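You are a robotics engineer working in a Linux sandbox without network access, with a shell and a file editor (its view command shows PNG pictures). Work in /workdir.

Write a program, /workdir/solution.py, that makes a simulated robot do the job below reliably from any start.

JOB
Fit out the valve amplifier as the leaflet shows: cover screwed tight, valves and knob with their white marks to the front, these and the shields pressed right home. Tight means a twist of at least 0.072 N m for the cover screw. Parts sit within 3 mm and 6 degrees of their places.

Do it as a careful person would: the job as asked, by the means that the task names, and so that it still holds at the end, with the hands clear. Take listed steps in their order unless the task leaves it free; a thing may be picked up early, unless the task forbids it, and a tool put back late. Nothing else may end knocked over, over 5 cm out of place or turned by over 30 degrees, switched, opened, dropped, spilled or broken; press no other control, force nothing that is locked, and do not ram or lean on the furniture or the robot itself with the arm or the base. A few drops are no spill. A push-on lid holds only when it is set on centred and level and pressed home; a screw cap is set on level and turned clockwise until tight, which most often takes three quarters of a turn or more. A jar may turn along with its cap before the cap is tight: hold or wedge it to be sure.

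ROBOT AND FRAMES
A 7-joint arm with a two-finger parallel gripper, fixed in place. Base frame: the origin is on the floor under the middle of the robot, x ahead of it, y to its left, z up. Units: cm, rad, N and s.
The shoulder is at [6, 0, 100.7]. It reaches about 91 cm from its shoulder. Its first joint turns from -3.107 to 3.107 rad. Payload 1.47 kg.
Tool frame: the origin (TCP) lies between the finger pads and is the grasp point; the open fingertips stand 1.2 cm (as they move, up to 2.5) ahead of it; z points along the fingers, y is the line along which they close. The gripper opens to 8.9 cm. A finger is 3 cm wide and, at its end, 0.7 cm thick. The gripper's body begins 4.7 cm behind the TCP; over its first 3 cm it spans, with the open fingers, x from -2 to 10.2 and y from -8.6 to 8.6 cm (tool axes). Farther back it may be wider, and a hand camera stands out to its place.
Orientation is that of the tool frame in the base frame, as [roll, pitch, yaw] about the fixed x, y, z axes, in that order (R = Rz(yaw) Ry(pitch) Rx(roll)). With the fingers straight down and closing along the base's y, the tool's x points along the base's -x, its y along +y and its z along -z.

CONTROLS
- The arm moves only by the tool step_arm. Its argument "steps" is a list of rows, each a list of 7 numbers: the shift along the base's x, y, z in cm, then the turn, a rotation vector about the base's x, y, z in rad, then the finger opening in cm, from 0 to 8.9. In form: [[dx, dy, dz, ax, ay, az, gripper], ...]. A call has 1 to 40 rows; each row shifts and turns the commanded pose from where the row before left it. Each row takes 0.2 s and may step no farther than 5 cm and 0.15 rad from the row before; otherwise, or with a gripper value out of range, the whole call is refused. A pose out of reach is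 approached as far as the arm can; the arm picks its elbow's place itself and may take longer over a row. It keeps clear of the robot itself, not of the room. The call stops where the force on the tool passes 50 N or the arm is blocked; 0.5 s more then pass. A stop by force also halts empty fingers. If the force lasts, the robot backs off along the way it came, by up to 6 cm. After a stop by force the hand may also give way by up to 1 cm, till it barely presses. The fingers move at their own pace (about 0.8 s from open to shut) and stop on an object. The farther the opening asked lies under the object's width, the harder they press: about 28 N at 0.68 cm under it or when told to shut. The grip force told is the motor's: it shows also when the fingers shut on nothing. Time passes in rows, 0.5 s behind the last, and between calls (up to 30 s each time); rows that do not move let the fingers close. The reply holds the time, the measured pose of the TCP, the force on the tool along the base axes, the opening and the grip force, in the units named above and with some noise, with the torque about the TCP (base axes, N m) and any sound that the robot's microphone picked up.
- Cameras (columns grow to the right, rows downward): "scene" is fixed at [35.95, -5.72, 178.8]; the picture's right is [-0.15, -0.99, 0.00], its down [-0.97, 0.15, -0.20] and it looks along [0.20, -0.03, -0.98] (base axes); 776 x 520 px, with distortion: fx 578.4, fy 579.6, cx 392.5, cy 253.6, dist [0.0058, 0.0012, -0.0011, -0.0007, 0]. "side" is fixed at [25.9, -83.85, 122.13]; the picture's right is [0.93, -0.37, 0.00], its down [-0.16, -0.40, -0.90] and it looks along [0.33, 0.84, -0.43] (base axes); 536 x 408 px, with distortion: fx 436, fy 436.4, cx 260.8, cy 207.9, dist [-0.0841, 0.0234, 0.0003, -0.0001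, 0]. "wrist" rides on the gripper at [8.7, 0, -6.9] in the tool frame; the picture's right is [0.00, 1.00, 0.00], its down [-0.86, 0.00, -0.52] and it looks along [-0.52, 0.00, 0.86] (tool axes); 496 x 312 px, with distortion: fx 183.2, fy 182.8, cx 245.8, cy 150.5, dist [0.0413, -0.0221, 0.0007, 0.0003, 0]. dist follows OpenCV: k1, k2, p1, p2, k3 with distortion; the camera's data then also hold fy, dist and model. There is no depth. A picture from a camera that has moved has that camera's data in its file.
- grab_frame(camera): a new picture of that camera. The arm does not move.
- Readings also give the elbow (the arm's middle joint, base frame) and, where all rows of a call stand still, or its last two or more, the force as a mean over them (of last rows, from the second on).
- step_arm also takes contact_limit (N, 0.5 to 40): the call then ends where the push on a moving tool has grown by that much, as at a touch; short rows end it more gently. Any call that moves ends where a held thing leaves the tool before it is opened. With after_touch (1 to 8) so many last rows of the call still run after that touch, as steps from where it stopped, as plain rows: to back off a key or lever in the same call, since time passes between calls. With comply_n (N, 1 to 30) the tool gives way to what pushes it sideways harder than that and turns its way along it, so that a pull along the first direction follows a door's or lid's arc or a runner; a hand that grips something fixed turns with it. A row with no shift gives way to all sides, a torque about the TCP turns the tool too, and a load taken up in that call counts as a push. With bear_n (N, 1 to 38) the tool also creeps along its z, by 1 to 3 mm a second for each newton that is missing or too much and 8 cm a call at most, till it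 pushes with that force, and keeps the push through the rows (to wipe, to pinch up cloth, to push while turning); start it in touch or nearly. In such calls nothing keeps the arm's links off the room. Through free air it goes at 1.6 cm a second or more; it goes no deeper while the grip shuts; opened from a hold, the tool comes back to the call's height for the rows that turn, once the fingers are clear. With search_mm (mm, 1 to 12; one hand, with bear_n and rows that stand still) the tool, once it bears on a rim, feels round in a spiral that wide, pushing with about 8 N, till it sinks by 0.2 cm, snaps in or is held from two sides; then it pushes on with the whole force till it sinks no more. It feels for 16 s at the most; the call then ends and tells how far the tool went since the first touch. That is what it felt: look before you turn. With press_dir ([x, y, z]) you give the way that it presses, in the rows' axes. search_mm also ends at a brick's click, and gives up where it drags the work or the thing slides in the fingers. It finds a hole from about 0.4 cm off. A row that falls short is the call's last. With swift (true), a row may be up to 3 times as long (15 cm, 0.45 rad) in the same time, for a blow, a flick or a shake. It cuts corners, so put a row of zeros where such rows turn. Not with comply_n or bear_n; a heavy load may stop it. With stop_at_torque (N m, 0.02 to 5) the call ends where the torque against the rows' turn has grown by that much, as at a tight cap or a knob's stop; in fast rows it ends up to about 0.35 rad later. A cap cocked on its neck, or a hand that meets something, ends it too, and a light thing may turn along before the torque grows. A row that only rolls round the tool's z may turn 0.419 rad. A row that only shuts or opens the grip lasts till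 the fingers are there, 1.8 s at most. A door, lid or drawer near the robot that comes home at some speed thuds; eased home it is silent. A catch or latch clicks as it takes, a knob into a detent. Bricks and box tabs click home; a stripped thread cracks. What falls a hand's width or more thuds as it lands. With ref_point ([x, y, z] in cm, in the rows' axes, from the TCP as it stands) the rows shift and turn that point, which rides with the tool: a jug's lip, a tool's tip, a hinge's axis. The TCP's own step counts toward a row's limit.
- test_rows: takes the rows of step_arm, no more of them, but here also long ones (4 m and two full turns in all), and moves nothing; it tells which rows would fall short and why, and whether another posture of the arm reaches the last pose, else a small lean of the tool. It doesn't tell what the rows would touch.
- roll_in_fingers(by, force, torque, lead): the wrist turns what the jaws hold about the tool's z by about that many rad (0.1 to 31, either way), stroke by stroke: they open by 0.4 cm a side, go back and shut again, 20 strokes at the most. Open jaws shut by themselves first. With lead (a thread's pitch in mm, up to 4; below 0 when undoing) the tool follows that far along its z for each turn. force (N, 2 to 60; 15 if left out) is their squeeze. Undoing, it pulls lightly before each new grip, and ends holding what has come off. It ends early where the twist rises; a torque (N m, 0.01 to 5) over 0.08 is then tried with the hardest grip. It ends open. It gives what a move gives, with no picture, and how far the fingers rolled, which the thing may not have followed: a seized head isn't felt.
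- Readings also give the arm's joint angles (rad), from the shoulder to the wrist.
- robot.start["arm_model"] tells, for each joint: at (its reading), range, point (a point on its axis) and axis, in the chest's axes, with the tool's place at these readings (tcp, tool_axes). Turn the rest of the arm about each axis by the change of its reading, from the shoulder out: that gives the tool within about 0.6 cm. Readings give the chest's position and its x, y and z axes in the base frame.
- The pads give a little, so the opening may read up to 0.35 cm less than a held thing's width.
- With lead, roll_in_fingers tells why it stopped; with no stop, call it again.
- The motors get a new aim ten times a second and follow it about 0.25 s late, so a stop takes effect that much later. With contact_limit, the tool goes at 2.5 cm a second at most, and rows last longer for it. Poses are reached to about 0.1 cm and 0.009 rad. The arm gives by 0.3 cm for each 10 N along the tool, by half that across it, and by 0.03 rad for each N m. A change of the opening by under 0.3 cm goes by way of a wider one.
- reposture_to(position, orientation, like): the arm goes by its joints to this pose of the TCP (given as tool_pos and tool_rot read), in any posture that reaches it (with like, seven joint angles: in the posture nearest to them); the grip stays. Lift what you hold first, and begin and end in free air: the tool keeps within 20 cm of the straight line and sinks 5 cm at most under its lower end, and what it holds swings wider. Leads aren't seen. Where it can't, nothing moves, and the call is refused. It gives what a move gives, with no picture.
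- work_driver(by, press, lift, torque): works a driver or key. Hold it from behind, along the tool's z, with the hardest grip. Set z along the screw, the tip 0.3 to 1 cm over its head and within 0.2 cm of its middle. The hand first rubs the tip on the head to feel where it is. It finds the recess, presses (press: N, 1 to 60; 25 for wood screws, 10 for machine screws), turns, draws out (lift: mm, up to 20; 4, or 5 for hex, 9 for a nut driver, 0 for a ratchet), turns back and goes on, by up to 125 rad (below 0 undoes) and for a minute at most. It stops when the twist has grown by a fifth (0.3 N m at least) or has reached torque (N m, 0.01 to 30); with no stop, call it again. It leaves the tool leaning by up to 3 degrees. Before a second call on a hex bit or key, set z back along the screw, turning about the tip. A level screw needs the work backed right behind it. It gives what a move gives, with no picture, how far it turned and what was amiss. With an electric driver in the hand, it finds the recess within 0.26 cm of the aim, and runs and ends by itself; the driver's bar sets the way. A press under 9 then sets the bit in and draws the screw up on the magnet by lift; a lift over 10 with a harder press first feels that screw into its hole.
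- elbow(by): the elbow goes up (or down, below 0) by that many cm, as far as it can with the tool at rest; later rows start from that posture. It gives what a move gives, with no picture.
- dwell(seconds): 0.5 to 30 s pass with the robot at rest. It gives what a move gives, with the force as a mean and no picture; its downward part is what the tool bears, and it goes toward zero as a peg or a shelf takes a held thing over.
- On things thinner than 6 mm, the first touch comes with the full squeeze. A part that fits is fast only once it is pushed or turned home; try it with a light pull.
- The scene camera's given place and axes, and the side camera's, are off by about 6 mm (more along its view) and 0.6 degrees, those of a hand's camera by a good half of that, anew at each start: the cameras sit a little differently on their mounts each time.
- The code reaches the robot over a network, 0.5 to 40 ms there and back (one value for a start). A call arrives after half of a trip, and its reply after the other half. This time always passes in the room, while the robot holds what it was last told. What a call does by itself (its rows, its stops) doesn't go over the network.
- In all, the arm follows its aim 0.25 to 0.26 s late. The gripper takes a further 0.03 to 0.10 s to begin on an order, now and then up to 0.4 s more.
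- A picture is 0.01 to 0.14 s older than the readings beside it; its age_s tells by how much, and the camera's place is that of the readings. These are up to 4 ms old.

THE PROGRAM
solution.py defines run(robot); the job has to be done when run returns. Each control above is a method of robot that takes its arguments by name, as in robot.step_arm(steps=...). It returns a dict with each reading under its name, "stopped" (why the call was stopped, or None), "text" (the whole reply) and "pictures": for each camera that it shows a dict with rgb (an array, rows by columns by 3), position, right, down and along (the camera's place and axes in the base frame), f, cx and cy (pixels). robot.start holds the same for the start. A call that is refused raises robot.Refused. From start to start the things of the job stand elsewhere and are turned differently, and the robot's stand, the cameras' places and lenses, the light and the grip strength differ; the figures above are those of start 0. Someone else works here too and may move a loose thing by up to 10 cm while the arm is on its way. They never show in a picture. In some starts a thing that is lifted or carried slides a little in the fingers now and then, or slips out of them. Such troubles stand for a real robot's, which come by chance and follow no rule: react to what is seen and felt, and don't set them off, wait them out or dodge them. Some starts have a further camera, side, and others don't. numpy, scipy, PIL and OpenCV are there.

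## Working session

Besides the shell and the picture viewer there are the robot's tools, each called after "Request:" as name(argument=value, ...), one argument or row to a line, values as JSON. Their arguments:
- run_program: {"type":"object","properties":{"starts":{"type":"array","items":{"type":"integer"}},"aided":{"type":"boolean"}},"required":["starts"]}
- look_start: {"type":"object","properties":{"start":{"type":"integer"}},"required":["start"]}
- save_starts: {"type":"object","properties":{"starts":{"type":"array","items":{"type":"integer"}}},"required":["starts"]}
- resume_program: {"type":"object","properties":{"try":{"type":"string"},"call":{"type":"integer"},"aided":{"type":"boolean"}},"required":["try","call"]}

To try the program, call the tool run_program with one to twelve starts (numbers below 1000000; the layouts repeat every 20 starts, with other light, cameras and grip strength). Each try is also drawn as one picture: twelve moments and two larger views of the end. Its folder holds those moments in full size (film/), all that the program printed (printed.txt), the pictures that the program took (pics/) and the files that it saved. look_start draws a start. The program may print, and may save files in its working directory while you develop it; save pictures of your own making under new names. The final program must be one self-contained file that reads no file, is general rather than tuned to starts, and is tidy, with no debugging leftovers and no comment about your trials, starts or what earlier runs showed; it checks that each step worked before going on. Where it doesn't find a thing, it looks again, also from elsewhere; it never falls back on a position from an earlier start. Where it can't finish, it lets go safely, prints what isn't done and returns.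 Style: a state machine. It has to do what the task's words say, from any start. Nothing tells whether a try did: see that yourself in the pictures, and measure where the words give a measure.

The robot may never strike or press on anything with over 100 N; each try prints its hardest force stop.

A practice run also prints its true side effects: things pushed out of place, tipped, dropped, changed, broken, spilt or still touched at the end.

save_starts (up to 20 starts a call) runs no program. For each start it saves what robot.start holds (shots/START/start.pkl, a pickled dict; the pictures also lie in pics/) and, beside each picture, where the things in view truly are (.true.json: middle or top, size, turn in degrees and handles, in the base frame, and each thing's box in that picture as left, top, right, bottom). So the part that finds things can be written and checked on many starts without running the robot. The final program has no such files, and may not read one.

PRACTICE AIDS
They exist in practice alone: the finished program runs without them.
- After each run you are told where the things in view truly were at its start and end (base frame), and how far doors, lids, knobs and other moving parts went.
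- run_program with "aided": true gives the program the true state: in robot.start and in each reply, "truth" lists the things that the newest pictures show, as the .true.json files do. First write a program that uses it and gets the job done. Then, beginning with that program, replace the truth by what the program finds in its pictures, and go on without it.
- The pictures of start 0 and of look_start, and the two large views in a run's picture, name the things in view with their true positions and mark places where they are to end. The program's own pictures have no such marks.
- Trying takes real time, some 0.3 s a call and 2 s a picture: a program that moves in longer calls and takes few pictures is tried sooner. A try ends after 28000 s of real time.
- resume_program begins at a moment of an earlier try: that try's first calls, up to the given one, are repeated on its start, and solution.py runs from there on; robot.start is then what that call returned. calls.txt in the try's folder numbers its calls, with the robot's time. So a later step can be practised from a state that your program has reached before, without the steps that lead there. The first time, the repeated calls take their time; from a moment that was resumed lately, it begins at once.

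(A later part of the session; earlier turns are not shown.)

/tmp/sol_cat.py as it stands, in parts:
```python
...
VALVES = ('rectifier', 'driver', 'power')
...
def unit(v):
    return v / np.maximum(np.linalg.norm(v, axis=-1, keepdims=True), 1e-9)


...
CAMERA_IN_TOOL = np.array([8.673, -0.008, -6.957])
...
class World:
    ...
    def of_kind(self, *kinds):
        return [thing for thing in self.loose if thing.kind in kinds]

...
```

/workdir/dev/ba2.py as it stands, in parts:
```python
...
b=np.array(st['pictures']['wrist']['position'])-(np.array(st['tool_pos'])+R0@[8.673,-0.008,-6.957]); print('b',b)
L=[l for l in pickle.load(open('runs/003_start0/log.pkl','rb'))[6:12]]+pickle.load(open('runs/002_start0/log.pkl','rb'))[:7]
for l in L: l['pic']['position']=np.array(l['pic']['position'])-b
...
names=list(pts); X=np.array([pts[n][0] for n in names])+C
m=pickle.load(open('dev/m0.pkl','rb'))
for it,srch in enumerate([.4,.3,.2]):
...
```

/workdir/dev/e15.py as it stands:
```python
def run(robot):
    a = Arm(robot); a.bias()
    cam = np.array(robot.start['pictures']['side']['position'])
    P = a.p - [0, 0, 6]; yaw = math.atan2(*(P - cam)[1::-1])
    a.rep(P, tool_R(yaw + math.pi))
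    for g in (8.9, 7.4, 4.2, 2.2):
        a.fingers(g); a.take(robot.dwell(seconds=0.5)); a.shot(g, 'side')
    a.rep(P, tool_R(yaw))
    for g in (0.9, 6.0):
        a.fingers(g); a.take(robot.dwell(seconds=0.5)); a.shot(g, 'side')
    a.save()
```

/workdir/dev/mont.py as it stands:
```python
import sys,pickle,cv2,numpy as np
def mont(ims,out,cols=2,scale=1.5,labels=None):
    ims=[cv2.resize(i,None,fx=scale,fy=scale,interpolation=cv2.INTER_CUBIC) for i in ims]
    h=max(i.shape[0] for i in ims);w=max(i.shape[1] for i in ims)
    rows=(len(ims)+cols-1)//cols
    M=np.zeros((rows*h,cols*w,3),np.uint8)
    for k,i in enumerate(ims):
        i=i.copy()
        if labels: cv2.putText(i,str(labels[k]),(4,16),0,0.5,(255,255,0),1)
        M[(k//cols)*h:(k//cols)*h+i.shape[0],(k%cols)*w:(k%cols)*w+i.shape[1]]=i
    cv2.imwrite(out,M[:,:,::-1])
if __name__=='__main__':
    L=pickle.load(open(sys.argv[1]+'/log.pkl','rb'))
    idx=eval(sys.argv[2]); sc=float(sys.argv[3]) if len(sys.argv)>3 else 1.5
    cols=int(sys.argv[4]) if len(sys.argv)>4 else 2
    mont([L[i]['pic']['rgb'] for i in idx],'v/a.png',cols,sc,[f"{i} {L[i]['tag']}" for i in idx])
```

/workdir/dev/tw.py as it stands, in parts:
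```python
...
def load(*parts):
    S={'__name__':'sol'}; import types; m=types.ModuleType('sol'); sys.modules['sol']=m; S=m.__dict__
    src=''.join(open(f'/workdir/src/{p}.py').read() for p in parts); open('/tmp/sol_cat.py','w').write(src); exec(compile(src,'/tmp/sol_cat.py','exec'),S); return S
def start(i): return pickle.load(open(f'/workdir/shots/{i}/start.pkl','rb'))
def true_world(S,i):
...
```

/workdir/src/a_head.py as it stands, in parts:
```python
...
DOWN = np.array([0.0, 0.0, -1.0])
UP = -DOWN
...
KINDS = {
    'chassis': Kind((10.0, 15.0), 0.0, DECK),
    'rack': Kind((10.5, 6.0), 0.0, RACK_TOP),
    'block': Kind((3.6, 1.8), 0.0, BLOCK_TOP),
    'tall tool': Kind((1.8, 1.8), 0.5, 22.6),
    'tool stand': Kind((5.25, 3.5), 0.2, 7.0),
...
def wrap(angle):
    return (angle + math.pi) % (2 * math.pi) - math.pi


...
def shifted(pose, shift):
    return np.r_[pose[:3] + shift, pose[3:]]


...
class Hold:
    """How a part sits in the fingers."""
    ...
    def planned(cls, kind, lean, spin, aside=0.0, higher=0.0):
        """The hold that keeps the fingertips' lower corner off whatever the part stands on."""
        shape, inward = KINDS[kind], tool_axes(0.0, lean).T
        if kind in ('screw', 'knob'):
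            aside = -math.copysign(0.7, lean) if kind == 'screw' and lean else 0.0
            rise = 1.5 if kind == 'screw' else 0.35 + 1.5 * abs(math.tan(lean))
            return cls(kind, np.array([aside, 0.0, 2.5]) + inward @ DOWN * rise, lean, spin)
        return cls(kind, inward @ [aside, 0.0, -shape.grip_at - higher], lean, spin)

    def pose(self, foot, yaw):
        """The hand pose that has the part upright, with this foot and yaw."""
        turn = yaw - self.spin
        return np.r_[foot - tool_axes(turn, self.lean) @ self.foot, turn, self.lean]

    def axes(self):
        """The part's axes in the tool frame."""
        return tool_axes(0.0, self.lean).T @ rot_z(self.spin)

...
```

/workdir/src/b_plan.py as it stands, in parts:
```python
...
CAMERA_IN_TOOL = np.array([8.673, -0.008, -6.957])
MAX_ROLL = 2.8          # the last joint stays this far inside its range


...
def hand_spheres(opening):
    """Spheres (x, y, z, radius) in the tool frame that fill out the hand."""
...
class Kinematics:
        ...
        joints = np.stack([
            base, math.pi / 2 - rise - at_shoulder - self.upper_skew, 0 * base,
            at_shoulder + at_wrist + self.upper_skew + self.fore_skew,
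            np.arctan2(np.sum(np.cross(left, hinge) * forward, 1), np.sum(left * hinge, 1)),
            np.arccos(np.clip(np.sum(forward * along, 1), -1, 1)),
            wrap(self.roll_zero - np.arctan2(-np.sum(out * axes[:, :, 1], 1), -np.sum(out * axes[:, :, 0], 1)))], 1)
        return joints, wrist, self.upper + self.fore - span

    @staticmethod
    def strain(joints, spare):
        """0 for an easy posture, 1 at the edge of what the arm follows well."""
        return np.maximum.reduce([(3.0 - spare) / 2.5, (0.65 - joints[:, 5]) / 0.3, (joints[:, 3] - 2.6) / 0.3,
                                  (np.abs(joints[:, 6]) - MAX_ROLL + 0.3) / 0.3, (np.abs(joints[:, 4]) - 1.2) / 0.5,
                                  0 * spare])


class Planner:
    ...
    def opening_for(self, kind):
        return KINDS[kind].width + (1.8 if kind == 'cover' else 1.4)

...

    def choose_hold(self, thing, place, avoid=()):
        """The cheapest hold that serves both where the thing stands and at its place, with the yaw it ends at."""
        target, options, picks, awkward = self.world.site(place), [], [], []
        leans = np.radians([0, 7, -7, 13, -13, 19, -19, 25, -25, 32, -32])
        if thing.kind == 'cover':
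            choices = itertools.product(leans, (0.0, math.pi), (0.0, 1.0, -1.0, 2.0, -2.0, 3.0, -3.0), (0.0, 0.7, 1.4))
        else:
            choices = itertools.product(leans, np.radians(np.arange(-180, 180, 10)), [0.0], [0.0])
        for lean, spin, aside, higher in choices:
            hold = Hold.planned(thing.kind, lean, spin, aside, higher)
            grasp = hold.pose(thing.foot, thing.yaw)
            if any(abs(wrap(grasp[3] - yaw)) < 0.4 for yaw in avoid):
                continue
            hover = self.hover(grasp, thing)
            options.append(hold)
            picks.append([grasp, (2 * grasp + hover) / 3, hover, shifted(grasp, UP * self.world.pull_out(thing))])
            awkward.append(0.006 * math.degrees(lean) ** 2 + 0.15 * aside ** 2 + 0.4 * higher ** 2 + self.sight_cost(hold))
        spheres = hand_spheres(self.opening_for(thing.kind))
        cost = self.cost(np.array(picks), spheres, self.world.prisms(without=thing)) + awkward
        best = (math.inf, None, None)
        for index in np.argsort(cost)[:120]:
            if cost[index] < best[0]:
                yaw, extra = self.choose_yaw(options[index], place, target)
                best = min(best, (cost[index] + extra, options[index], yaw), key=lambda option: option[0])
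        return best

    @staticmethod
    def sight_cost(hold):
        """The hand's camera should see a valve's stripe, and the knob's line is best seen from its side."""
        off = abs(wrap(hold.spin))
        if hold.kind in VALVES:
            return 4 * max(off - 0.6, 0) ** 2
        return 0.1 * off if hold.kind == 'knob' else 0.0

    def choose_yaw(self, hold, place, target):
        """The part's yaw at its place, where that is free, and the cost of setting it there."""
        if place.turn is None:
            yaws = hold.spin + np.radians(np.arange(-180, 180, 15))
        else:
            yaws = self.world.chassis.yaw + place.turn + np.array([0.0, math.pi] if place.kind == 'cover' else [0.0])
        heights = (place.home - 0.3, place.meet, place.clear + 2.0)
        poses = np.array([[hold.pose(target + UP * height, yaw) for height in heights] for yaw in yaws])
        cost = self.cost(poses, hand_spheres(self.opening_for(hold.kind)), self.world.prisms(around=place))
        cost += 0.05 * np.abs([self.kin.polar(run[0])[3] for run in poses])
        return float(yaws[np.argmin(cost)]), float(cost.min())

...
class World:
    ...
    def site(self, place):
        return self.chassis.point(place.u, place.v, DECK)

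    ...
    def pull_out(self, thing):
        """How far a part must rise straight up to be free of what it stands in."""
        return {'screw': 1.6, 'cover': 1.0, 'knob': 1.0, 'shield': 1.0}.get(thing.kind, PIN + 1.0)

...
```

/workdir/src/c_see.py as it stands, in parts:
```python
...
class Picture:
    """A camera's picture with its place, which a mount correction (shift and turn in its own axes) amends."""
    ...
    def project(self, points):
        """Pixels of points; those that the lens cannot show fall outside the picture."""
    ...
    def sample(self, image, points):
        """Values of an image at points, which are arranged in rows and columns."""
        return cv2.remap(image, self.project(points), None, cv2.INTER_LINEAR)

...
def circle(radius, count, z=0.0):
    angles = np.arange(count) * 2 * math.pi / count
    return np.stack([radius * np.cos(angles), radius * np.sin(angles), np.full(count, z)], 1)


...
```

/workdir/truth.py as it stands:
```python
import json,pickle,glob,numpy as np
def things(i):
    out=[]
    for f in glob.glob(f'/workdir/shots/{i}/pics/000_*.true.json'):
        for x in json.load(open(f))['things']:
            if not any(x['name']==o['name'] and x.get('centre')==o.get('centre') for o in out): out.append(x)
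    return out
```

```bash
cd /workdir; python3 - <<'E'
p='src/a_head.py'; s=open(p).read()
old=s[s.index("        if kind in ('screw', 'knob'):\n            aside"):s.index("        return cls(kind, inward @ [aside")]
new='''        if kind == 'screw':
            return cls(kind, np.array([-0.7 * np.sign(lean), 0.0, 2.5]) + inward @ DOWN * 1.5, lean, spin)
        if kind == 'knob':
            rise = 0.35 + higher + abs(math.sin(lean)) * (1.5 + aside * np.sign(lean))
            return cls(kind, np.array([aside, 0.0, 2.5]) + inward @ DOWN * rise, lean, spin)
'''
s=s.replace(old,new); open(p,'w').write(s)
p='src/b_plan.py'; s=open(p).read()
old=s[s.index("    def choose_hold(self"):s.index("    @staticmethod\n    def sight_cost")]
new='''    def choose_hold(self, thing, place, avoid=()):
        """The cheapest hold that serves both where the thing stands and at its place: cost, hold, yaw at the place."""
        spins = (0.0, math.pi) if thing.kind == 'cover' else np.radians(np.arange(-180, 180, 10))
        spheres, prisms = hand_spheres(self.opening_for(thing.kind)), self.world.prisms(without=thing)
        best = (math.inf, None, None)
        for extra, aside, higher in sorted((0.15 * a * a + 0.7 * h, a, h) for a, h in itertools.product(*SHIFTS[thing.kind])):
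            if extra >= best[0]:
                break
            holds, picks = [], []
            for lean, spin in itertools.product(LEANS, spins):
                hold = Hold.planned(thing.kind, lean, spin, aside, higher)
                grasp = hold.pose(thing.foot, thing.yaw)
                if hold.bite() > 0.4 and all(abs(wrap(grasp[3] - yaw)) > 0.4 for yaw in avoid):
                    hover = self.hover(grasp, thing)
                    holds.append(hold)
                    picks.append([grasp, (2 * grasp + hover) / 3, hover, shifted(grasp, UP * self.world.pull_out(thing))])
            if not holds:
                continue
            cost = self.cost(np.array(picks), spheres, prisms) + extra
            cost += [0.006 * math.degrees(hold.lean) ** 2 + self.sight_cost(hold) for hold in holds]
            for index in np.argsort(cost)[:120]:
                if cost[index] < best[0]:
                    yaw, setting = self.choose_yaw(holds[index], place)
                    best = min(best, (cost[index] + setting, holds[index], yaw), key=lambda option: option[0])
        return best

'''
s=s.replace(old,new)
s=s.replace("def choose_yaw(self, hold, place, target):","def choose_yaw(self, hold, place):").replace("hold.pose(target + UP * height, yaw)","hold.pose(self.world.site(place) + UP * height, yaw)")
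s=s.replace("""MAX_ROLL = 2.8          # the last joint stays this far inside its range
""","""MAX_ROLL = 2.8          # the last joint stays inside this
LEANS = np.radians([0, 7, -7, 13, -13, 19, -19, 25, -25, 32, -32])
# How far off its middle and how much higher than usual each kind may be held where room is short.
SHIFTS = {kind: ((0.0,), (0.0,)) for kind in KINDS} | {
    'cover': ((0.0, 1.0, -1.0, 2.0, -2.0, 3.0, -3.0), (0.0, 0.7, 1.4)), 'knob': ((0.0, 0.9, -0.9), (0.0, 0.3, 0.6))}
""")
open(p,'w').write(s)
p='src/a_head.py'; s=open(p).read()
s=s.replace('''    def axes(self):
        """The part's axes''','''    def bite(self):
        """How much of the part's height lies between the pads."""
        return KINDS[self.kind].height - (self.foot[2] - 2.5) / math.cos(self.lean)

    def axes(self):
        """The part's axes''')
open(p,'w').write(s)
E
export OMP_NUM_THREADS=1 OPENBLAS_NUM_THREADS=1; python3 dev/t_plan.py "[1,2,3,4,5,6,8,12,13,17,19]" v | grep "knob\|---" | cut -c1-130 | sed 's/dq.*//'
```

```text
--- 1 
  knob               cost 1.66 lean 0 spin 170 foot [0.   0.   2.85] r 52 yawrel 92 rows 13 22 t 0.7 0.1
--- 2 
  knob               cost 2.71 lean 13 spin -60 foot [-0.15  0.    3.17] r 76 yawrel -34 rows 12 23 t 0.6 0.2
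--- 3 
  knob               cost 1.94 lean 0 spin -100 foot [0.9  0.   3.45] r 63 yawrel -24 rows 13 20 t 0.7 0.2
--- 4 
  knob               cost 1.38 lean -13 spin -60 foot [-0.7   0.    3.37] r 68 yawrel -101 rows 16 17 t 0.6 0.1
--- 5 
  knob               cost 0.50 lean 0 spin -180 foot [-0.9   0.    2.85] r 69 yawrel 125 rows 21 23 t 0.6 0.2
--- 6 
  knob               cost 1.41 lean -7 spin -40 foot [-0.79  0.    3.44] r 54 yawrel -26 rows 13 18 t 0.7 0.0
--- 8 
  knob               cost 5.97 lean -13 spin 30 foot [-0.7   0.    3.37] r 71 yawrel -123 rows 26 49 t 0.6 0.2
--- 12 
  knob               cost 0.61 lean 0 spin -30 foot [0.9  0.   2.85] r 70 yawrel -87 rows 18 16 t 0.6 0.1
--- 13 
  knob               cost 1.75 lean 0 spin 40 foot [0.   0.   3.45] r 54 yawrel -88 rows 20 43 t 0.7 0.1
--- 17 
  knob               cost 0.78 lean -7 spin 30 foot [-0.82  0.    3.14] r 71 yawrel -120 rows 24 49 t 0.6 0.2
--- 19 
  knob               cost 0.29 lean 0 spin -70 foot [0.   0.   2.85] r 55 yawrel -48 rows 14 16 t 0.4 0.0
```

```bash
cd /workdir; for r in 010_start19 011_start0 013_start0 014_start0 015_start0; do echo "=== $r"; sed -n '/^def run/,$p' runs/$r/solution.py; cut -c1-330 runs/$r/printed.txt | head -40; done
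```

```text
=== 010_start19
def run(robot):
    a = Arm(robot); a.bias()
    L = a.get('amplifier leaflet', 'side') if any(x['name'] == 'amplifier leaflet' for x in robot.start['truth']) else None
    print(L)
    for k, (x, y, z, yw, ti) in enumerate([(62, 2, 103, 2.9, -0.5), (67, -2, 104, 2.85, -0.5), (72, -4, 106, 2.85, -0.5), (72, 6, 106, 2.85, -0.5)]):
        a.rep([x, y, z], tool_R(yw, ti)); a.say('v'); a.tr('leaflet')
    a.save()
None
v t=2.0 p=[ 62.02   1.96 102.96] dp=[ 0.02 -0.04 -0.04] dR=[-0.001  0.003  0.   ] F=[-0.8, -0.1, 0.5] M=[0.0, 0.0, 0.01] gap=8.91 gf=0.0 J3=-0.042 []
     fier leaflet [86.6, 7.3, 86.3] -92.0 0
v t=3.0 p=[ 66.98  -2.   103.93] dp=[-0.02  0.   -0.07] dR=[-0.001  0.001  0.001] F=[0.0, -0.1, -0.1] M=[-0.01, -0.03, -0.02] gap=8.91 gf=0.0 J3=-0.075 []
     fier leaflet [86.6, 7.3, 86.3] -92.0 0
v t=4.1 p=[ 71.98  -4.02 106.02] dp=[-0.02 -0.02  0.02] dR=[-0.001  0.001  0.001] F=[0.4, 0.0, 0.5] M=[-0.05, -0.01, -0.05] gap=8.91 gf=0.1 J3=0.016 []
     fier leaflet [86.6, 7.3, 86.3] -92.0 0
v t=5.1 p=[ 72.01   5.96 106.02] dp=[ 0.01 -0.04  0.02] dR=[-0.003 -0.    -0.002] F=[0.4, -0.6, -0.3] M=[-0.01, 0.01, 0.02] gap=8.91 gf=0.0 J3=0.049 []
     fier leaflet [86.6, 7.3, 86.3] -92.0 0
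=== 011_start0
def run(robot):
    a = Arm(robot); a.bias(); a.kin = Kin(KSTART)
    R = tool_R(0, 0)
    a.rep([53, -36.4, 93], R)
    for g in (0.0, 0.9, 2.8, 4.2, 5.6, 8.8):
        a.fingers(g); a.to([53, -36.4, 76.2], R)
        a.raw([[0, 0, -0.2, 0, 0, 0, g]] * 15, contact_limit=3); z = a.p[2]
        a.raw([[0, 0, 0, 0, 0, 0, g]] * 6, bear_n=2); print(g, a.last['finger_gap'], z - 73, a.p[2] - 73, a.last.get('mean force'))
        a.cp = a.p.copy(); a.to([53, -36.4, 77], R)
    a.to([53, -36.4, 85], R); a.fingers(2.2)
    R = tool_R(math.radians(-106), 0)
    S = np.array([62.6, -36.9, 76.6])
    a.rep(S + [0, 0, 10], R); a.to(S + [0, 0, 3.5], R, n=3); a.shot('above')
    a.to(S + [0, 0, 2.0], R, n=3); a.say('at'); a.fingers(0); a.say('grip'); a.tr('cover screw')
    off = a.R.T @ (np.array([62.6, -36.9, 74.6]) - a.p); print(off)
    a.to(a.cp + [0, 0, 2], lin=0.5); a.tr('cover screw'); a.to(a.cp + [0, 0, 12]); a.say('up')
    R = tool_R(math.radians(-90), 0)
    a.tipto(np.array([60.4, -11.85, 87]), R, off, 0)
    a.tipto(np.array([60.4, -11.85, 84.3]), R, off); a.say('over'); a.tr('cover screw', 'transformer')
    a.raw([[0, 0, -0.1, 0, 0, 0, 0]] * 20, contact_limit=2); a.say('down'); print(a.p + a.R @ off); a.tr('cover screw', 'transformer')
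    a.save()
0.0 0.01 2.4399999999999977 2.430000000000007 [-0.84, 0.5, 2.38]
0.9 0.8 2.510000000000005 2.510000000000005 [-0.73, 0.59, 2.47]
2.8 2.8 2.489999999999995 2.489999999999995 [-0.24, 0.07, 2.0]
4.2 4.15 2.4099999999999966 2.3799999999999955 [-0.83, 0.04, 2.29]
5.6 5.58 2.1899999999999977 2.1899999999999977 [-0.45, -0.27, 2.13]
8.8 8.79 1.25 1.269999999999996 [-0.15, 0.13, 2.06]
at t=90.2 p=[ 62.61 -36.88  78.61] dp=[0.01 0.02 0.01] dR=[-0.003  0.    -0.002] F=[-0.4, -1.1, -0.1] M=[-0.03, 0.03, -0.02] gap=2.2 gf=0.0 J3=-0.037 []
grip t=91.3 p=[ 62.61 -36.88  78.59] dp=[ 0.01  0.02 -0.01] dR=[-0.003  0.    -0.002] F=[0.2, -0.6, 0.5] M=[0.01, 0.03, 0.0] gap=0.86 gf=28.1 J3=-0.037 ['mean force: [-0.02, 0.06, 0.06]']
     cover screw [62.6, -36.9, 75.6] 164.0 1
     cover screw [61.6, -40.3, 75.6] 164.0 0
[0.01  0.006 3.99 ]
     cover screw [62.6, -36.8, 77.6] 164.0 1
     cover screw [61.6, -40.3, 75.6] 165.0 0
up t=94.6 p=[ 62.55 -37.22  92.56] dp=[-0.05 -0.32 -0.04] dR=[-0.    -0.    -0.002] F=[0.1, 0.2, 0.2] M=[0.01, 0.0, 0.03] gap=0.86 gf=27.7 J3=-0.052 []
over t=101.7 p=[ 60.45 -11.92  88.32] dp=[-0.125  0.059  0.006] dR=[ 0.004 -0.002 -0.   ] F=[-0.3, 0.3, -0.2] M=[0.02, 0.03, 0.02] gap=0.86 gf=28.4 J3=0.08 []
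     former cover [60.4, -7.9, 81.4] -90.0 0
     cover screw [60.5, -11.9, 85.3] -180.0 1
     cover screw [61.6, -40.3, 75.6] 165.0 0
down t=103.3 p=[ 60.54 -11.96  87.98] dp=[-0.035  0.019 -0.334] dR=[ 0.004 -0.    -0.   ] F=[-0.2, 1.0, 0.1] M=[0.0, 0.03, 0.02] gap=0.86 gf=27.6 J3=0.079 ["stopped in row 6: the force on the tool changed by as much as was asked; the commanded pose now lies on the row's line, as far along as the tool got"]
[ 60.536 -11.954  83.99 ]
     former cover [60.4, -7.9, 81.4] -90.0 0
     cover screw [60.6, -11.9, 85.0] -180.0 1
     cover screw [61.6, -40.3, 75.6] 165.0 0
=== 013_start0
def run(robot):
    robot.start.update({k: v for k, v in KSTART.items() if k not in robot.start})
    a = Arm(robot); a.bias(); a.kin = Kin(KSTART); a.grip = 1.6
    a.to(a.p + [0, 0, 0.15], a.R); a.say('up'); a.fingers(0); a.say('grip')
    def m():
        M = []
        for i in range(6):
            a.take(robot.dwell(seconds=0.5)); M.append(a.last['moment'][2])
        return np.round(np.mean(M), 3), np.round(np.std(M), 3)
    print(m()); print(a.last['text'])
    for k in range(14):
        a.raw([[0, 0, 0, 0, 0, -0.03, 0]]); print(k, m(), a.last['tool_rot'], a.last['tool_pos'], a.last['mean force'], [l for l in a.last['text'].split('\n') if 'sound' in l or 'crack' in l])
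        if k % 3 == 2: a.tr('cover screw')
    a.fingers(1.6); print(m()); a.tr('cover screw', 'transformer')
    a.save()
up t=267.9 p=[ 60.37 -11.87  86.64] dp=[-0.01  0.01 -0.05] dR=[0. 0. 0.] F=[0.4, -0.8, -0.1] M=[0.02, 0.01, 0.03] gap=1.57 gf=0.1 J3=-0.389 []
grip t=269.0 p=[ 60.37 -11.87  86.65] dp=[-0.01  0.01 -0.04] dR=[0. 0. 0.] F=[0.4, 0.3, 0.0] M=[-0.02, 0.02, 0.04] gap=0.89 gf=28.1 J3=-0.389 ['mean force: [-0.07, 0.04, 0.16]']
(np.float64(0.003), np.float64(0.024))
t: 275.0
tool_pos: [60.43, -11.86, 86.82]
tool_rot: [-3.138, -0.017, -1.531]
force: [-0.1, 0.1, 3.7]
mean force: [-0.23, -0.14, 2.74]
moment: [0.01, 0.0, -0.03]
finger_gap: 0.02
gripper_force: 21.9
joint angles: [0.136, 0.412, -0.389, 1.829, 0.171, 0.925, 1.206]
elbow: [22.43, 0.15, 125.77]
chest position: [-0.01, 0.02, 100.7]
chest axes: [[1.0, 0.0, 0.0001], [0.0, 1.0, 0.0], [-0.0001, 0.0, 1.0]]
0 (np.float64(-0.005), np.float64(0.013)) [-3.136, -0.017, -1.558] [60.32, -11.86, 86.83] [0.67, -0.14, 2.75] []
1 (np.float64(0.003), np.float64(0.016)) [-3.136, -0.017, -1.59] [60.31, -11.87, 86.83] [0.63, 0.14, 2.82] []
2 (np.float64(0.002), np.float64(0.009)) [-3.136, -0.017, -1.616] [60.31, -11.87, 86.83] [0.27, 0.3, 3.05] []
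     cover screw [61.6, -40.3, 75.6] 165.0 0
3 (np.float64(0.007), np.float64(0.015)) [-3.135, -0.017, -1.653] [60.3, -11.87, 86.83] [0.3, -0.18, 3.01] []
4 (np.float64(0.022), np.float64(0.024)) [-3.135, -0.017, -1.678] [60.3, -11.81, 86.83] [0.08, -1.1, 3.1] []
5 (np.float64(0.007), np.float64(0.012)) [-3.138, -0.017, -1.714] [60.42, -11.84, 86.82] [-0.09, -0.06, 2.84] []
     cover screw [61.6, -40.3, 75.6] 165.0 0
6 (np.float64(0.013), np.float64(0.012)) [-3.136, -0.017, -1.738] [60.44, -11.82, 86.83] [0.21, 0.08, 2.59] []
7 (np.float64(0.005), np.float64(0.024)) [-3.136, -0.017, -1.768] [60.44, -11.88, 86.81] [0.2, 0.45, 2.42] []
8 (np.float64(0.003), np.float64(0.017)) [-3.136, -0.017, -1.8] [60.41, -11.89, 86.83] [-0.06, 0.0, 0.12] []
     cover screw [61.6, -40.3, 75.6] 165.0 0
9 (np.float64(-0.002), np.float64(0.019)) [-3.136, -0.018, -1.829] [60.3, -11.88, 86.83] [-0.11, -0.01, -0.14] []
10 (np.float64(0.005), np.float64(0.026)) [-3.136, -0.016, -1.861] [60.3, -11.87, 86.84] [0.05, 0.19, 0.11] []
11 (np.float64(-0.008), np.float64(0.024)) [-3.135, -0.015, -1.887] [60.3, -11.87, 86.84] [0.02, 0.03, 0.13] []
     cover screw [61.6, -40.3, 75.6] 165.0 0
12 (np.float64(-0.013), np.float64(0.014)) [-3.135, -0.016, -1.918] [60.36, -11.87, 86.86] [0.08, 0.24, 0.07] []
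13 (np.float64(0.003), np.float64(0.015)) [-3.135, -0.016, -1.944] [60.36, -11.87, 86.86] [-0.04, -0.23, 0.23] []
(np.float64(0.008), np.float64(0.023))
     former cover [60.3, -7.9, 81.4] -89.0 0
     cover screw [60.4, -11.9, 83.4] 159.0 0
     cover screw [61.6, -40.3, 75.6] 165.0 0
=== 014_start0
def run(robot):
    robot.start.update({k: v for k, v in KSTART.items() if k not in robot.start})
    a = Arm(robot); a.bias(); a.kin = Kin(KSTART); a.grip = 1.6
    a.fingers(0); a.say('grip')
    def m():
        M = []
        for i in range(4):
            a.take(robot.dwell(seconds=0.5)); M.append(a.last['moment'][2])
        return round(np.mean(M), 3).item(), round(np.std(M), 3).item()
    print(m(), a.last['finger_gap'])
    for k in range(10):
        a.raw([[0, 0, 0, 0, 0, -0.05, 0]]); print(k, m(), a.last['tool_rot'], a.last['tool_pos'], a.last['mean force'], a.last['finger_gap'], [l for l in a.last['text'].split('\n') if 'sound' in l or 'crack' in l])
        if k % 2 == 1: a.tr('cover screw')
    a.fingers(1.6); print(m()); a.tr('cover screw', 'transformer')
    print([x for x in a.shot()['truth'] if 'cover' in x['name']])
    a.fingers(0)
    for k in range(8):
        a.raw([[0, 0, 0, 0, 0, 0.05, 0]]); print(k, m(), a.last['tool_rot'], a.last['tool_pos'], a.last['mean force'], a.last['finger_gap'], [l for l in a.last['text'].split('\n') if 'sound' in l or 'crack' in l])
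        if k % 2 == 1: a.tr('cover screw')
    a.save()
grip t=268.2 p=[ 60.38 -11.88  86.54] dp=[0. 0. 0.] dR=[-0.     0.002 -0.001] F=[-0.7, -0.4, -0.3] M=[0.03, 0.02, 0.02] gap=0.89 gf=28.2 J3=-0.387 ['mean force: [0.14, -0.29, 0.11]']
(-0.003, 0.02) 0.89
0 (0.04, 0.007) [-3.138, -0.017, -1.58] [60.38, -11.88, 86.54] [0.19, -0.03, -0.11] 0.89 []
1 (0.01, 0.007) [-3.138, -0.017, -1.627] [60.39, -11.88, 86.53] [0.05, 0.39, 0.15] 0.89 []
     cover screw [60.4, -11.9, 83.4] 159.0 0
     cover screw [61.6, -40.3, 75.6] 165.0 0
2 (0.012, 0.028) [-3.138, -0.017, -1.677] [60.39, -11.86, 86.53] [-0.02, 0.45, -0.08] 0.89 []
3 (0.015, 0.03) [-3.134, -0.018, -1.731] [60.39, -11.86, 86.53] [3.05, -0.35, -0.01] 0.89 []
     cover screw [60.4, -11.9, 83.4] 159.0 0
     cover screw [61.6, -40.3, 75.6] 165.0 0
4 (0.018, 0.011) [-3.138, -0.014, -1.78] [60.4, -11.87, 86.53] [3.35, 1.11, -0.05] 0.89 []
5 (0.002, 0.018) [-3.136, -0.014, -1.827] [60.39, -11.88, 86.53] [0.11, -0.42, 0.03] 0.89 []
     cover screw [60.4, -11.9, 83.4] 158.0 0
     cover screw [61.6, -40.3, 75.6] 165.0 0
6 (0.005, 0.021) [-3.136, -0.014, -1.881] [60.4, -11.87, 86.53] [0.15, 0.42, -0.46] 0.89 []
7 (-0.002, 0.023) [-3.14, -0.014, -1.93] [60.41, -11.88, 86.53] [-2.65, 0.9, -0.15] 0.89 []
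     cover screw [60.4, -11.9, 83.4] 158.0 0
     cover screw [61.6, -40.3, 75.6] 165.0 0
8 (0.012, 0.018) [-3.14, -0.014, -1.979] [60.41, -11.88, 86.54] [0.07, -0.12, -0.95] 0.89 []
9 (0.025, 0.009) [3.141, -0.012, -2.027] [60.42, -11.89, 86.55] [0.89, 2.58, -3.23] 0.89 []
     cover screw [60.4, -11.9, 83.4] 158.0 0
     cover screw [61.6, -40.3, 75.6] 165.0 0
(-0.012, 0.018)
     former cover [60.3, -8.0, 81.4] -90.0 0
     cover screw [60.4, -11.9, 83.4] 158.0 0
     cover screw [61.6, -40.3, 75.6] 165.0 0
[{'name': 'transformer cover', 'centre': [60.3, -8.0, 81.4], 'size': [10.0, 5.6, 5.2], 'yaw': -90.0, 'tilt': 0, 'foot_top_z': [78.8, 84.0]}, {'name': 'cover screw', 'centre': [60.4, -11.9, 83.4], 'size': [0.9, 0.9, 2.0], 'yaw': 158.0, 'tilt': 0, 'foot_top_z': [82.4, 84.4]}, {'name': 'cover screw', 'centre': [61.6, -40.3, 75.6], 
0 (0.003, 0.022) [-3.138, -0.021, -1.983] [60.37, -11.93, 86.6] [0.38, 0.08, 0.03] 0.9 []
1 (-0.002, 0.028) [-3.138, -0.021, -1.934] [60.37, -11.92, 86.6] [-0.44, 0.27, 2.59] 0.9 []
     cover screw [60.4, -11.9, 83.4] 158.0 0
     cover screw [61.6, -40.3, 75.6] 165.0 0
2 (-0.005, 0.015) [-3.138, -0.021, -1.882] [60.37, -11.93, 86.6] [-0.26, -0.53, 0.16] 0.9 []
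3 (-0.002, 0.013) [-3.138, -0.016, -1.832] [60.37, -11.93, 86.6] [-0.27, -2.49, -0.1] 0.9 []
     cover screw [60.4, -11.9, 83.4] 159.0 0
     cover screw [61.6, -40.3, 75.6] 165.0 0
4 (-0.012, 0.022) [-3.138, -0.019, -1.78] [60.38, -11.91, 86.6] [-1.07, -2.4, 1.46] 0.9 []
5 (0.012, 0.016) [-3.138, -0.023, -1.732] [60.38, -11.88, 86.59] [-1.11, -2.9, 1.34] 0.9 []
     cover screw [60.4, -11.9, 83.4] 160.0 0
     cover screw [61.6, -40.3, 75.6] 165.0 0
6 (0.018, 0.023) [-3.133, -0.021, -1.679] [60.36, -11.85, 86.62] [2.04, -2.19, 1.06] 0.9 []
=== 015_start0
def run(robot):
    robot.start.update({k: v for k, v in KSTART.items() if k not in robot.start})
    a = Arm(robot); a.bias(); a.kin = Kin(KSTART); a.grip = 1.6
    a.tr('cover screw')
    for tq in (0.03, 0.05, 0.07, 0.08, 0.1, 0.12, 0.15, 0.2):
        a.take(robot.roll_in_fingers(by=3, force=15, torque=tq, lead=0.8)); a.say(f'tq {tq}'); a.tr('cover screw')
    a.save()
     cover screw [60.4, -11.9, 83.4] -78.0 0
     cover screw [61.6, -40.3, 75.6] 165.0 0
tq 0.03 t=264.5 p=[ 60.38 -11.95  86.54] dp=[ 0.04 -0.03  0.  ] dR=[0.001 0.012 1.411] F=[0.4, 0.4, 0.5] M=[-0.01, 0.02, 0.0] gap=1.49 gf=0.0 J3=-0.407 ['mean force: [0.19, 0.16, 0.09]', 'fingers rolled: 1.414', 'strokes: 3', 'stopped: the twist at the wrist rose to the torque asked for']
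     cover screw [60.4, -11.9, 83.4] -177.0 0
     cover screw [61.6, -40.3, 75.6] 165.0 0
tq 0.05 t=276.1 p=[ 60.38 -11.94  86.54] dp=[ 0.04 -0.02  0.  ] dR=[0.002 0.011 1.279] F=[0.8, -0.2, 0.9] M=[0.02, 0.02, -0.01] gap=1.49 gf=0.1 J3=-0.426 ['mean force: [0.11, 0.17, 0.13]', 'fingers rolled: 0.035', 'strokes: 2', 'stopped: the twist at the wrist rose to the torque asked for']
     cover screw [60.4, -11.9, 83.4] 175.0 0
     cover screw [61.6, -40.3, 75.6] 165.0 0
tq 0.07 t=287.1 p=[ 60.39 -11.92  86.54] dp=[0.05 0.   0.  ] dR=[0.002 0.011 1.152] F=[0.0, -0.2, 0.0] M=[0.0, -0.02, -0.03] gap=1.49 gf=0.1 J3=-0.447 ['mean force: [0.04, -0.06, -0.29]', 'fingers rolled: 0.035', 'strokes: 2', 'stopped: the twist at the wrist rose to the torque asked for']
     cover screw [60.4, -11.9, 83.4] 165.0 0
     cover screw [61.6, -40.3, 75.6] 165.0 0
tq 0.08 t=297.7 p=[ 60.38 -11.93  86.54] dp=[ 0.04 -0.01  0.  ] dR=[0.001 0.012 1.077] F=[0.0, 0.0, 0.0] M=[-0.01, 0.02, 0.04] gap=1.49 gf=0.2 J3=-0.457 ['mean force: [0.05, -0.16, 0.0]', 'fingers rolled: 0.035', 'strokes: 2', 'stopped: the twist at the wrist rose to the torque asked for']
     cover screw [60.4, -11.9, 83.4] 163.0 0
     cover screw [61.6, -40.3, 75.6] 165.0 0
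tq 0.1 t=337.9 p=[ 60.39 -11.95  86.53] dp=[ 0.05 -0.03 -0.01] dR=[0.007 0.013 1.117] F=[0.3, -0.1, -0.4] M=[0.03, 0.0, 0.01] gap=1.49 gf=0.1 J3=-0.475 ['mean force: [-0.13, 0.11, 0.08]', 'fingers rolled: 2.618', 'strokes: 6', 'stopped: the twist at the wrist rose to the torque asked for']
     cover screw [60.4, -11.9, 83.4] 157.0 0
     cover screw [61.6, -40.3, 75.6] 165.0 0
tq 0.12 t=363.5 p=[ 60.4  -11.89  86.54] dp=[0.06 0.03 0.  ] dR=[0.012 0.026 1.973] F=[0.3, 0.2, 0.1] M=[-0.01, -0.03, 0.0] gap=1.55 gf=0.0 J3=-0.314 ['mean force: [0.08, -0.15, -0.1]', 'fingers rolled: 2.269', 'strokes: 4', 'stopped: the twist at the wrist rose to the torque asked for']
     cover screw [60.4, -11.9, 83.4] 156.0 0
     cover screw [61.6, -40.3, 75.6] 165.0 0
tq 0.15 t=380.5 p=[ 60.42 -11.86  86.53] dp=[ 0.08  0.06 -0.01] dR=[0.011 0.019 1.065] F=[0.0, 0.0, -0.1] M=[0.0, 0.02, -0.01] gap=1.46 gf=0.1 J3=-0.445 ['mean force: [-0.21, 0.11, 0.43]', 'fingers rolled: 3.002', 'strokes: 3']
     cover screw [60.4, -11.9, 83.4] 153.0 0
     cover screw [61.6, -40.3, 75.6] 165.0 0
tq 0.2 t=397.8 p=[ 60.46 -11.9   86.54] dp=[0.12 0.02 0.  ] dR=[0.005 0.013 0.157] F=[-0.3, 0.0, 0.8] M=[-0.01, -0.01, 0.01] gap=1.46 gf=0.0 J3=-0.586 ['mean force: [0.05, 0.07, 0.49]', 'fingers rolled: 3.002', 'strokes: 3']
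     cover screw [60.4, -11.9, 83.4] 151.0 0
     cover screw [61.6, -40.3, 75.6] 165.0 0
```

```bash
cd /workdir; cat > dev/t_shape.py <<'E'
import sys,json,time,os,pickle; sys.path.insert(0,'dev')
from tw import *; import numpy as np, math, cv2
from mont import mont
np.set_printoptions(precision=2,suppress=True,linewidth=200)
S=load('a_head','b_plan','c_see'); globals().update({k:v for k,v in S.items() if not k.startswith('__')})
st=start(0); R0=Rotation.from_euler('xyz',st['tool_rot']).as_matrix()
b=np.array(st['pictures']['wrist']['position'])-(np.array(st['tool_pos'])+R0@CAMERA_IN_TOOL); m=pickle.load(open('dev/m0.pkl','rb'))
L=pickle.load(open('runs/002_start0/log.pkl','rb')); M=pickle.load(open('runs/003_start0/log.pkl','rb'))
def P17(n):
    d=json.load(open(f'runs/017_start0/pics/{n:03d}_wrist.json')); d['rgb']=cv2.imread(f'runs/017_start0/pics/{n:03d}_wrist.png')[:,:,::-1]; return d
pic=lambda d: Picture(d,np.array(d['position'])-b,m)
W=true_world(S,0)
def view(p,th,ax=None):
    s=unit((th.foot-p.place)*[1,1,0]); r=np.cross(s,UP); k=30
    X=th.foot+(np.arange(-3.5*k,3.5*k)/k)[None,:,None]*r+(np.arange(16*k,-2*k,-1)/k)[:,None,None]*UP
    im=np.clip(255*(cv2.remap(p.rgb,p.project(X),None,cv2.INTER_CUBIC)/200)**0.7,0,255).astype('u1')
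    for z in range(-1,16): cv2.line(im,(0,(16-z)*k),(8,(16-z)*k),(255,0,0)); cv2.circle(im,(int(3.5*k),(16-z)*k),1,(0,255,0),-1)
    e=p.place-th.foot; cv2.putText(im,'%.1f %.1f'%(math.hypot(*e[:2]),e[2]),(10,14),0,.5,(255,255,0))
    return im
if __name__=='__main__':
    V=W.of_kind(*VALVES); print([(t.kind,t.foot) for t in V])
    re,d1,d2,p1,p2=[min(V,key=lambda t:math.dist(t.foot[:2],x)) for x in [(65.8,16.9),(57.8,16.3),(53.3,23.3),(61.3,23.8),(69.3,24.3)]]
    mont([view(pic(P17(42)),re),view(pic(M[3]['pic']),re),view(pic(M[5]['pic']),d2),view(pic(P17(117)),d2),view(pic(P17(216)),p1),view(pic(L[18]['pic']),p1),view(pic(L[19]['pic']),p2)],'v/a.png',7,1)
E
python3 dev/t_shape.py
```

```text
[('rectifier', array([65.8 , 16.9 , 74.05])), ('driver', array([53.3, 23.3, 74.1])), ('driver', array([57.8, 16.3, 74.1])), ('power', array([61.3 , 23.8 , 74.05])), ('power', array([69.3 , 24.3 , 74.05]))]
```

View /workdir/v/a.png

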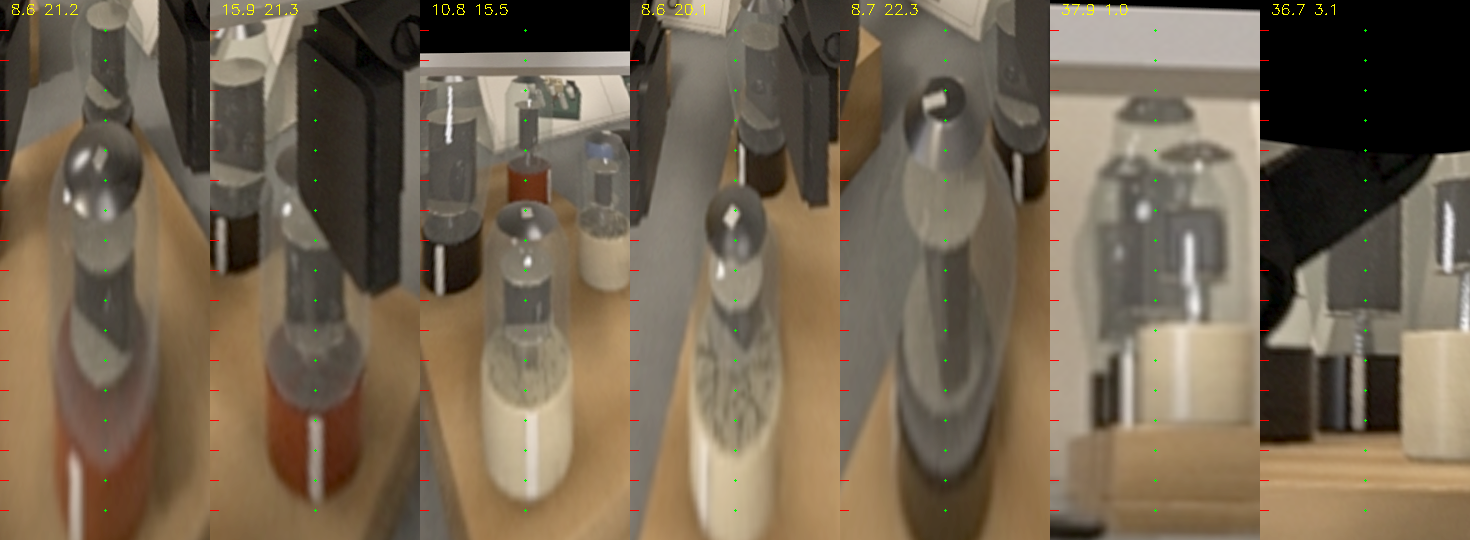

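```bash
cd /workdir; cat > dev/t_shape2.py <<'E'
exec(open('dev/t_shape.py').read().split("if __name__")[0])
V=W.of_kind(*VALVES)
re,d1,d2,p1,p2=[min(V,key=lambda t:math.dist(t.foot[:2],x)) for x in [(65.8,16.9),(57.8,16.3),(53.3,23.3),(61.3,23.8),(69.3,24.3)]]
views={'re':(re,[pic(P17(42)),pic(M[3]['pic']),pic(M[5]['pic']),pic(L[16]['pic'])]),
 'd2':(d2,[pic(M[5]['pic']),pic(P17(117)),pic(M[4]['pic']),pic(M[3]['pic']),pic(P17(42))]),
 'p1':(p1,[pic(P17(216)),pic(M[5]['pic']),pic(M[4]['pic']),pic(M[3]['pic'])])}
ims=[]
for k,(th,ps) in views.items():
    rs=np.arange(0.4,2.6,0.02); zs=np.arange(0.5,13.5,0.04); tot=0
    for p in ps:
        g=cv2.GaussianBlur(p.features,(0,0),0.7); gx,gy=cv2.Sobel(g,-1,1,0)/8,cv2.Sobel(g,-1,0,1)/8
        e=p.place-th.foot; a0=math.atan2(e[1],e[0]); sc=np.zeros((len(zs),len(rs)))
        for a in a0+np.radians(np.arange(-80,81,10)):
            X=th.foot+rs[None,:,None]*np.array([math.cos(a),math.sin(a),0])+zs[:,None,None]*UP
            t=unit(p.project(X+0.05*np.array([-math.sin(a),math.cos(a),0]))-p.project(X))
            c=np.linalg.norm(p.sample(gx,X)*t[...,1:]-p.sample(gy,X)*t[...,:1],axis=-1); sc+=c/(c+0.06)/17
        tot=tot+sc/len(ps)
    from scipy.ndimage import maximum_filter
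    I=np.argwhere((tot==maximum_filter(tot,15))); I=sorted(I,key=lambda i:-tot[tuple(i)])[:7]
    print(k,[(round(rs[j],2).item(),round(zs[i],2).item(),round(tot[i,j],2).item()) for i,j in I])
    ims.append(cv2.applyColorMap(np.clip(tot[::-1]*400,0,255).astype('u1'),cv2.COLORMAP_JET)[:,:,::-1])
mont(ims,'v/a.png',3,2)
E
python3 dev/t_shape2.py
```

```text
re [(0.4, 1.38, 0.73), (1.56, 1.62, 0.73), (1.5, 4.02, 0.71), (0.46, 5.46, 0.6), (0.4, 0.5, 0.58), (0.4, 3.82, 0.55), (1.22, 0.7, 0.55)]
d2 [(0.68, 6.94, 0.68), (1.42, 1.38, 0.65), (1.02, 8.74, 0.62), (0.78, 5.58, 0.58), (1.54, 4.34, 0.57), (1.26, 3.94, 0.57), (0.42, 8.22, 0.54)]
p1 [(1.56, 1.5, 0.78), (1.56, 4.14, 0.75), (0.4, 0.78, 0.67), (1.34, 10.02, 0.65), (1.36, 12.18, 0.65), (0.68, 12.78, 0.64), (0.54, 3.22, 0.64)]
```

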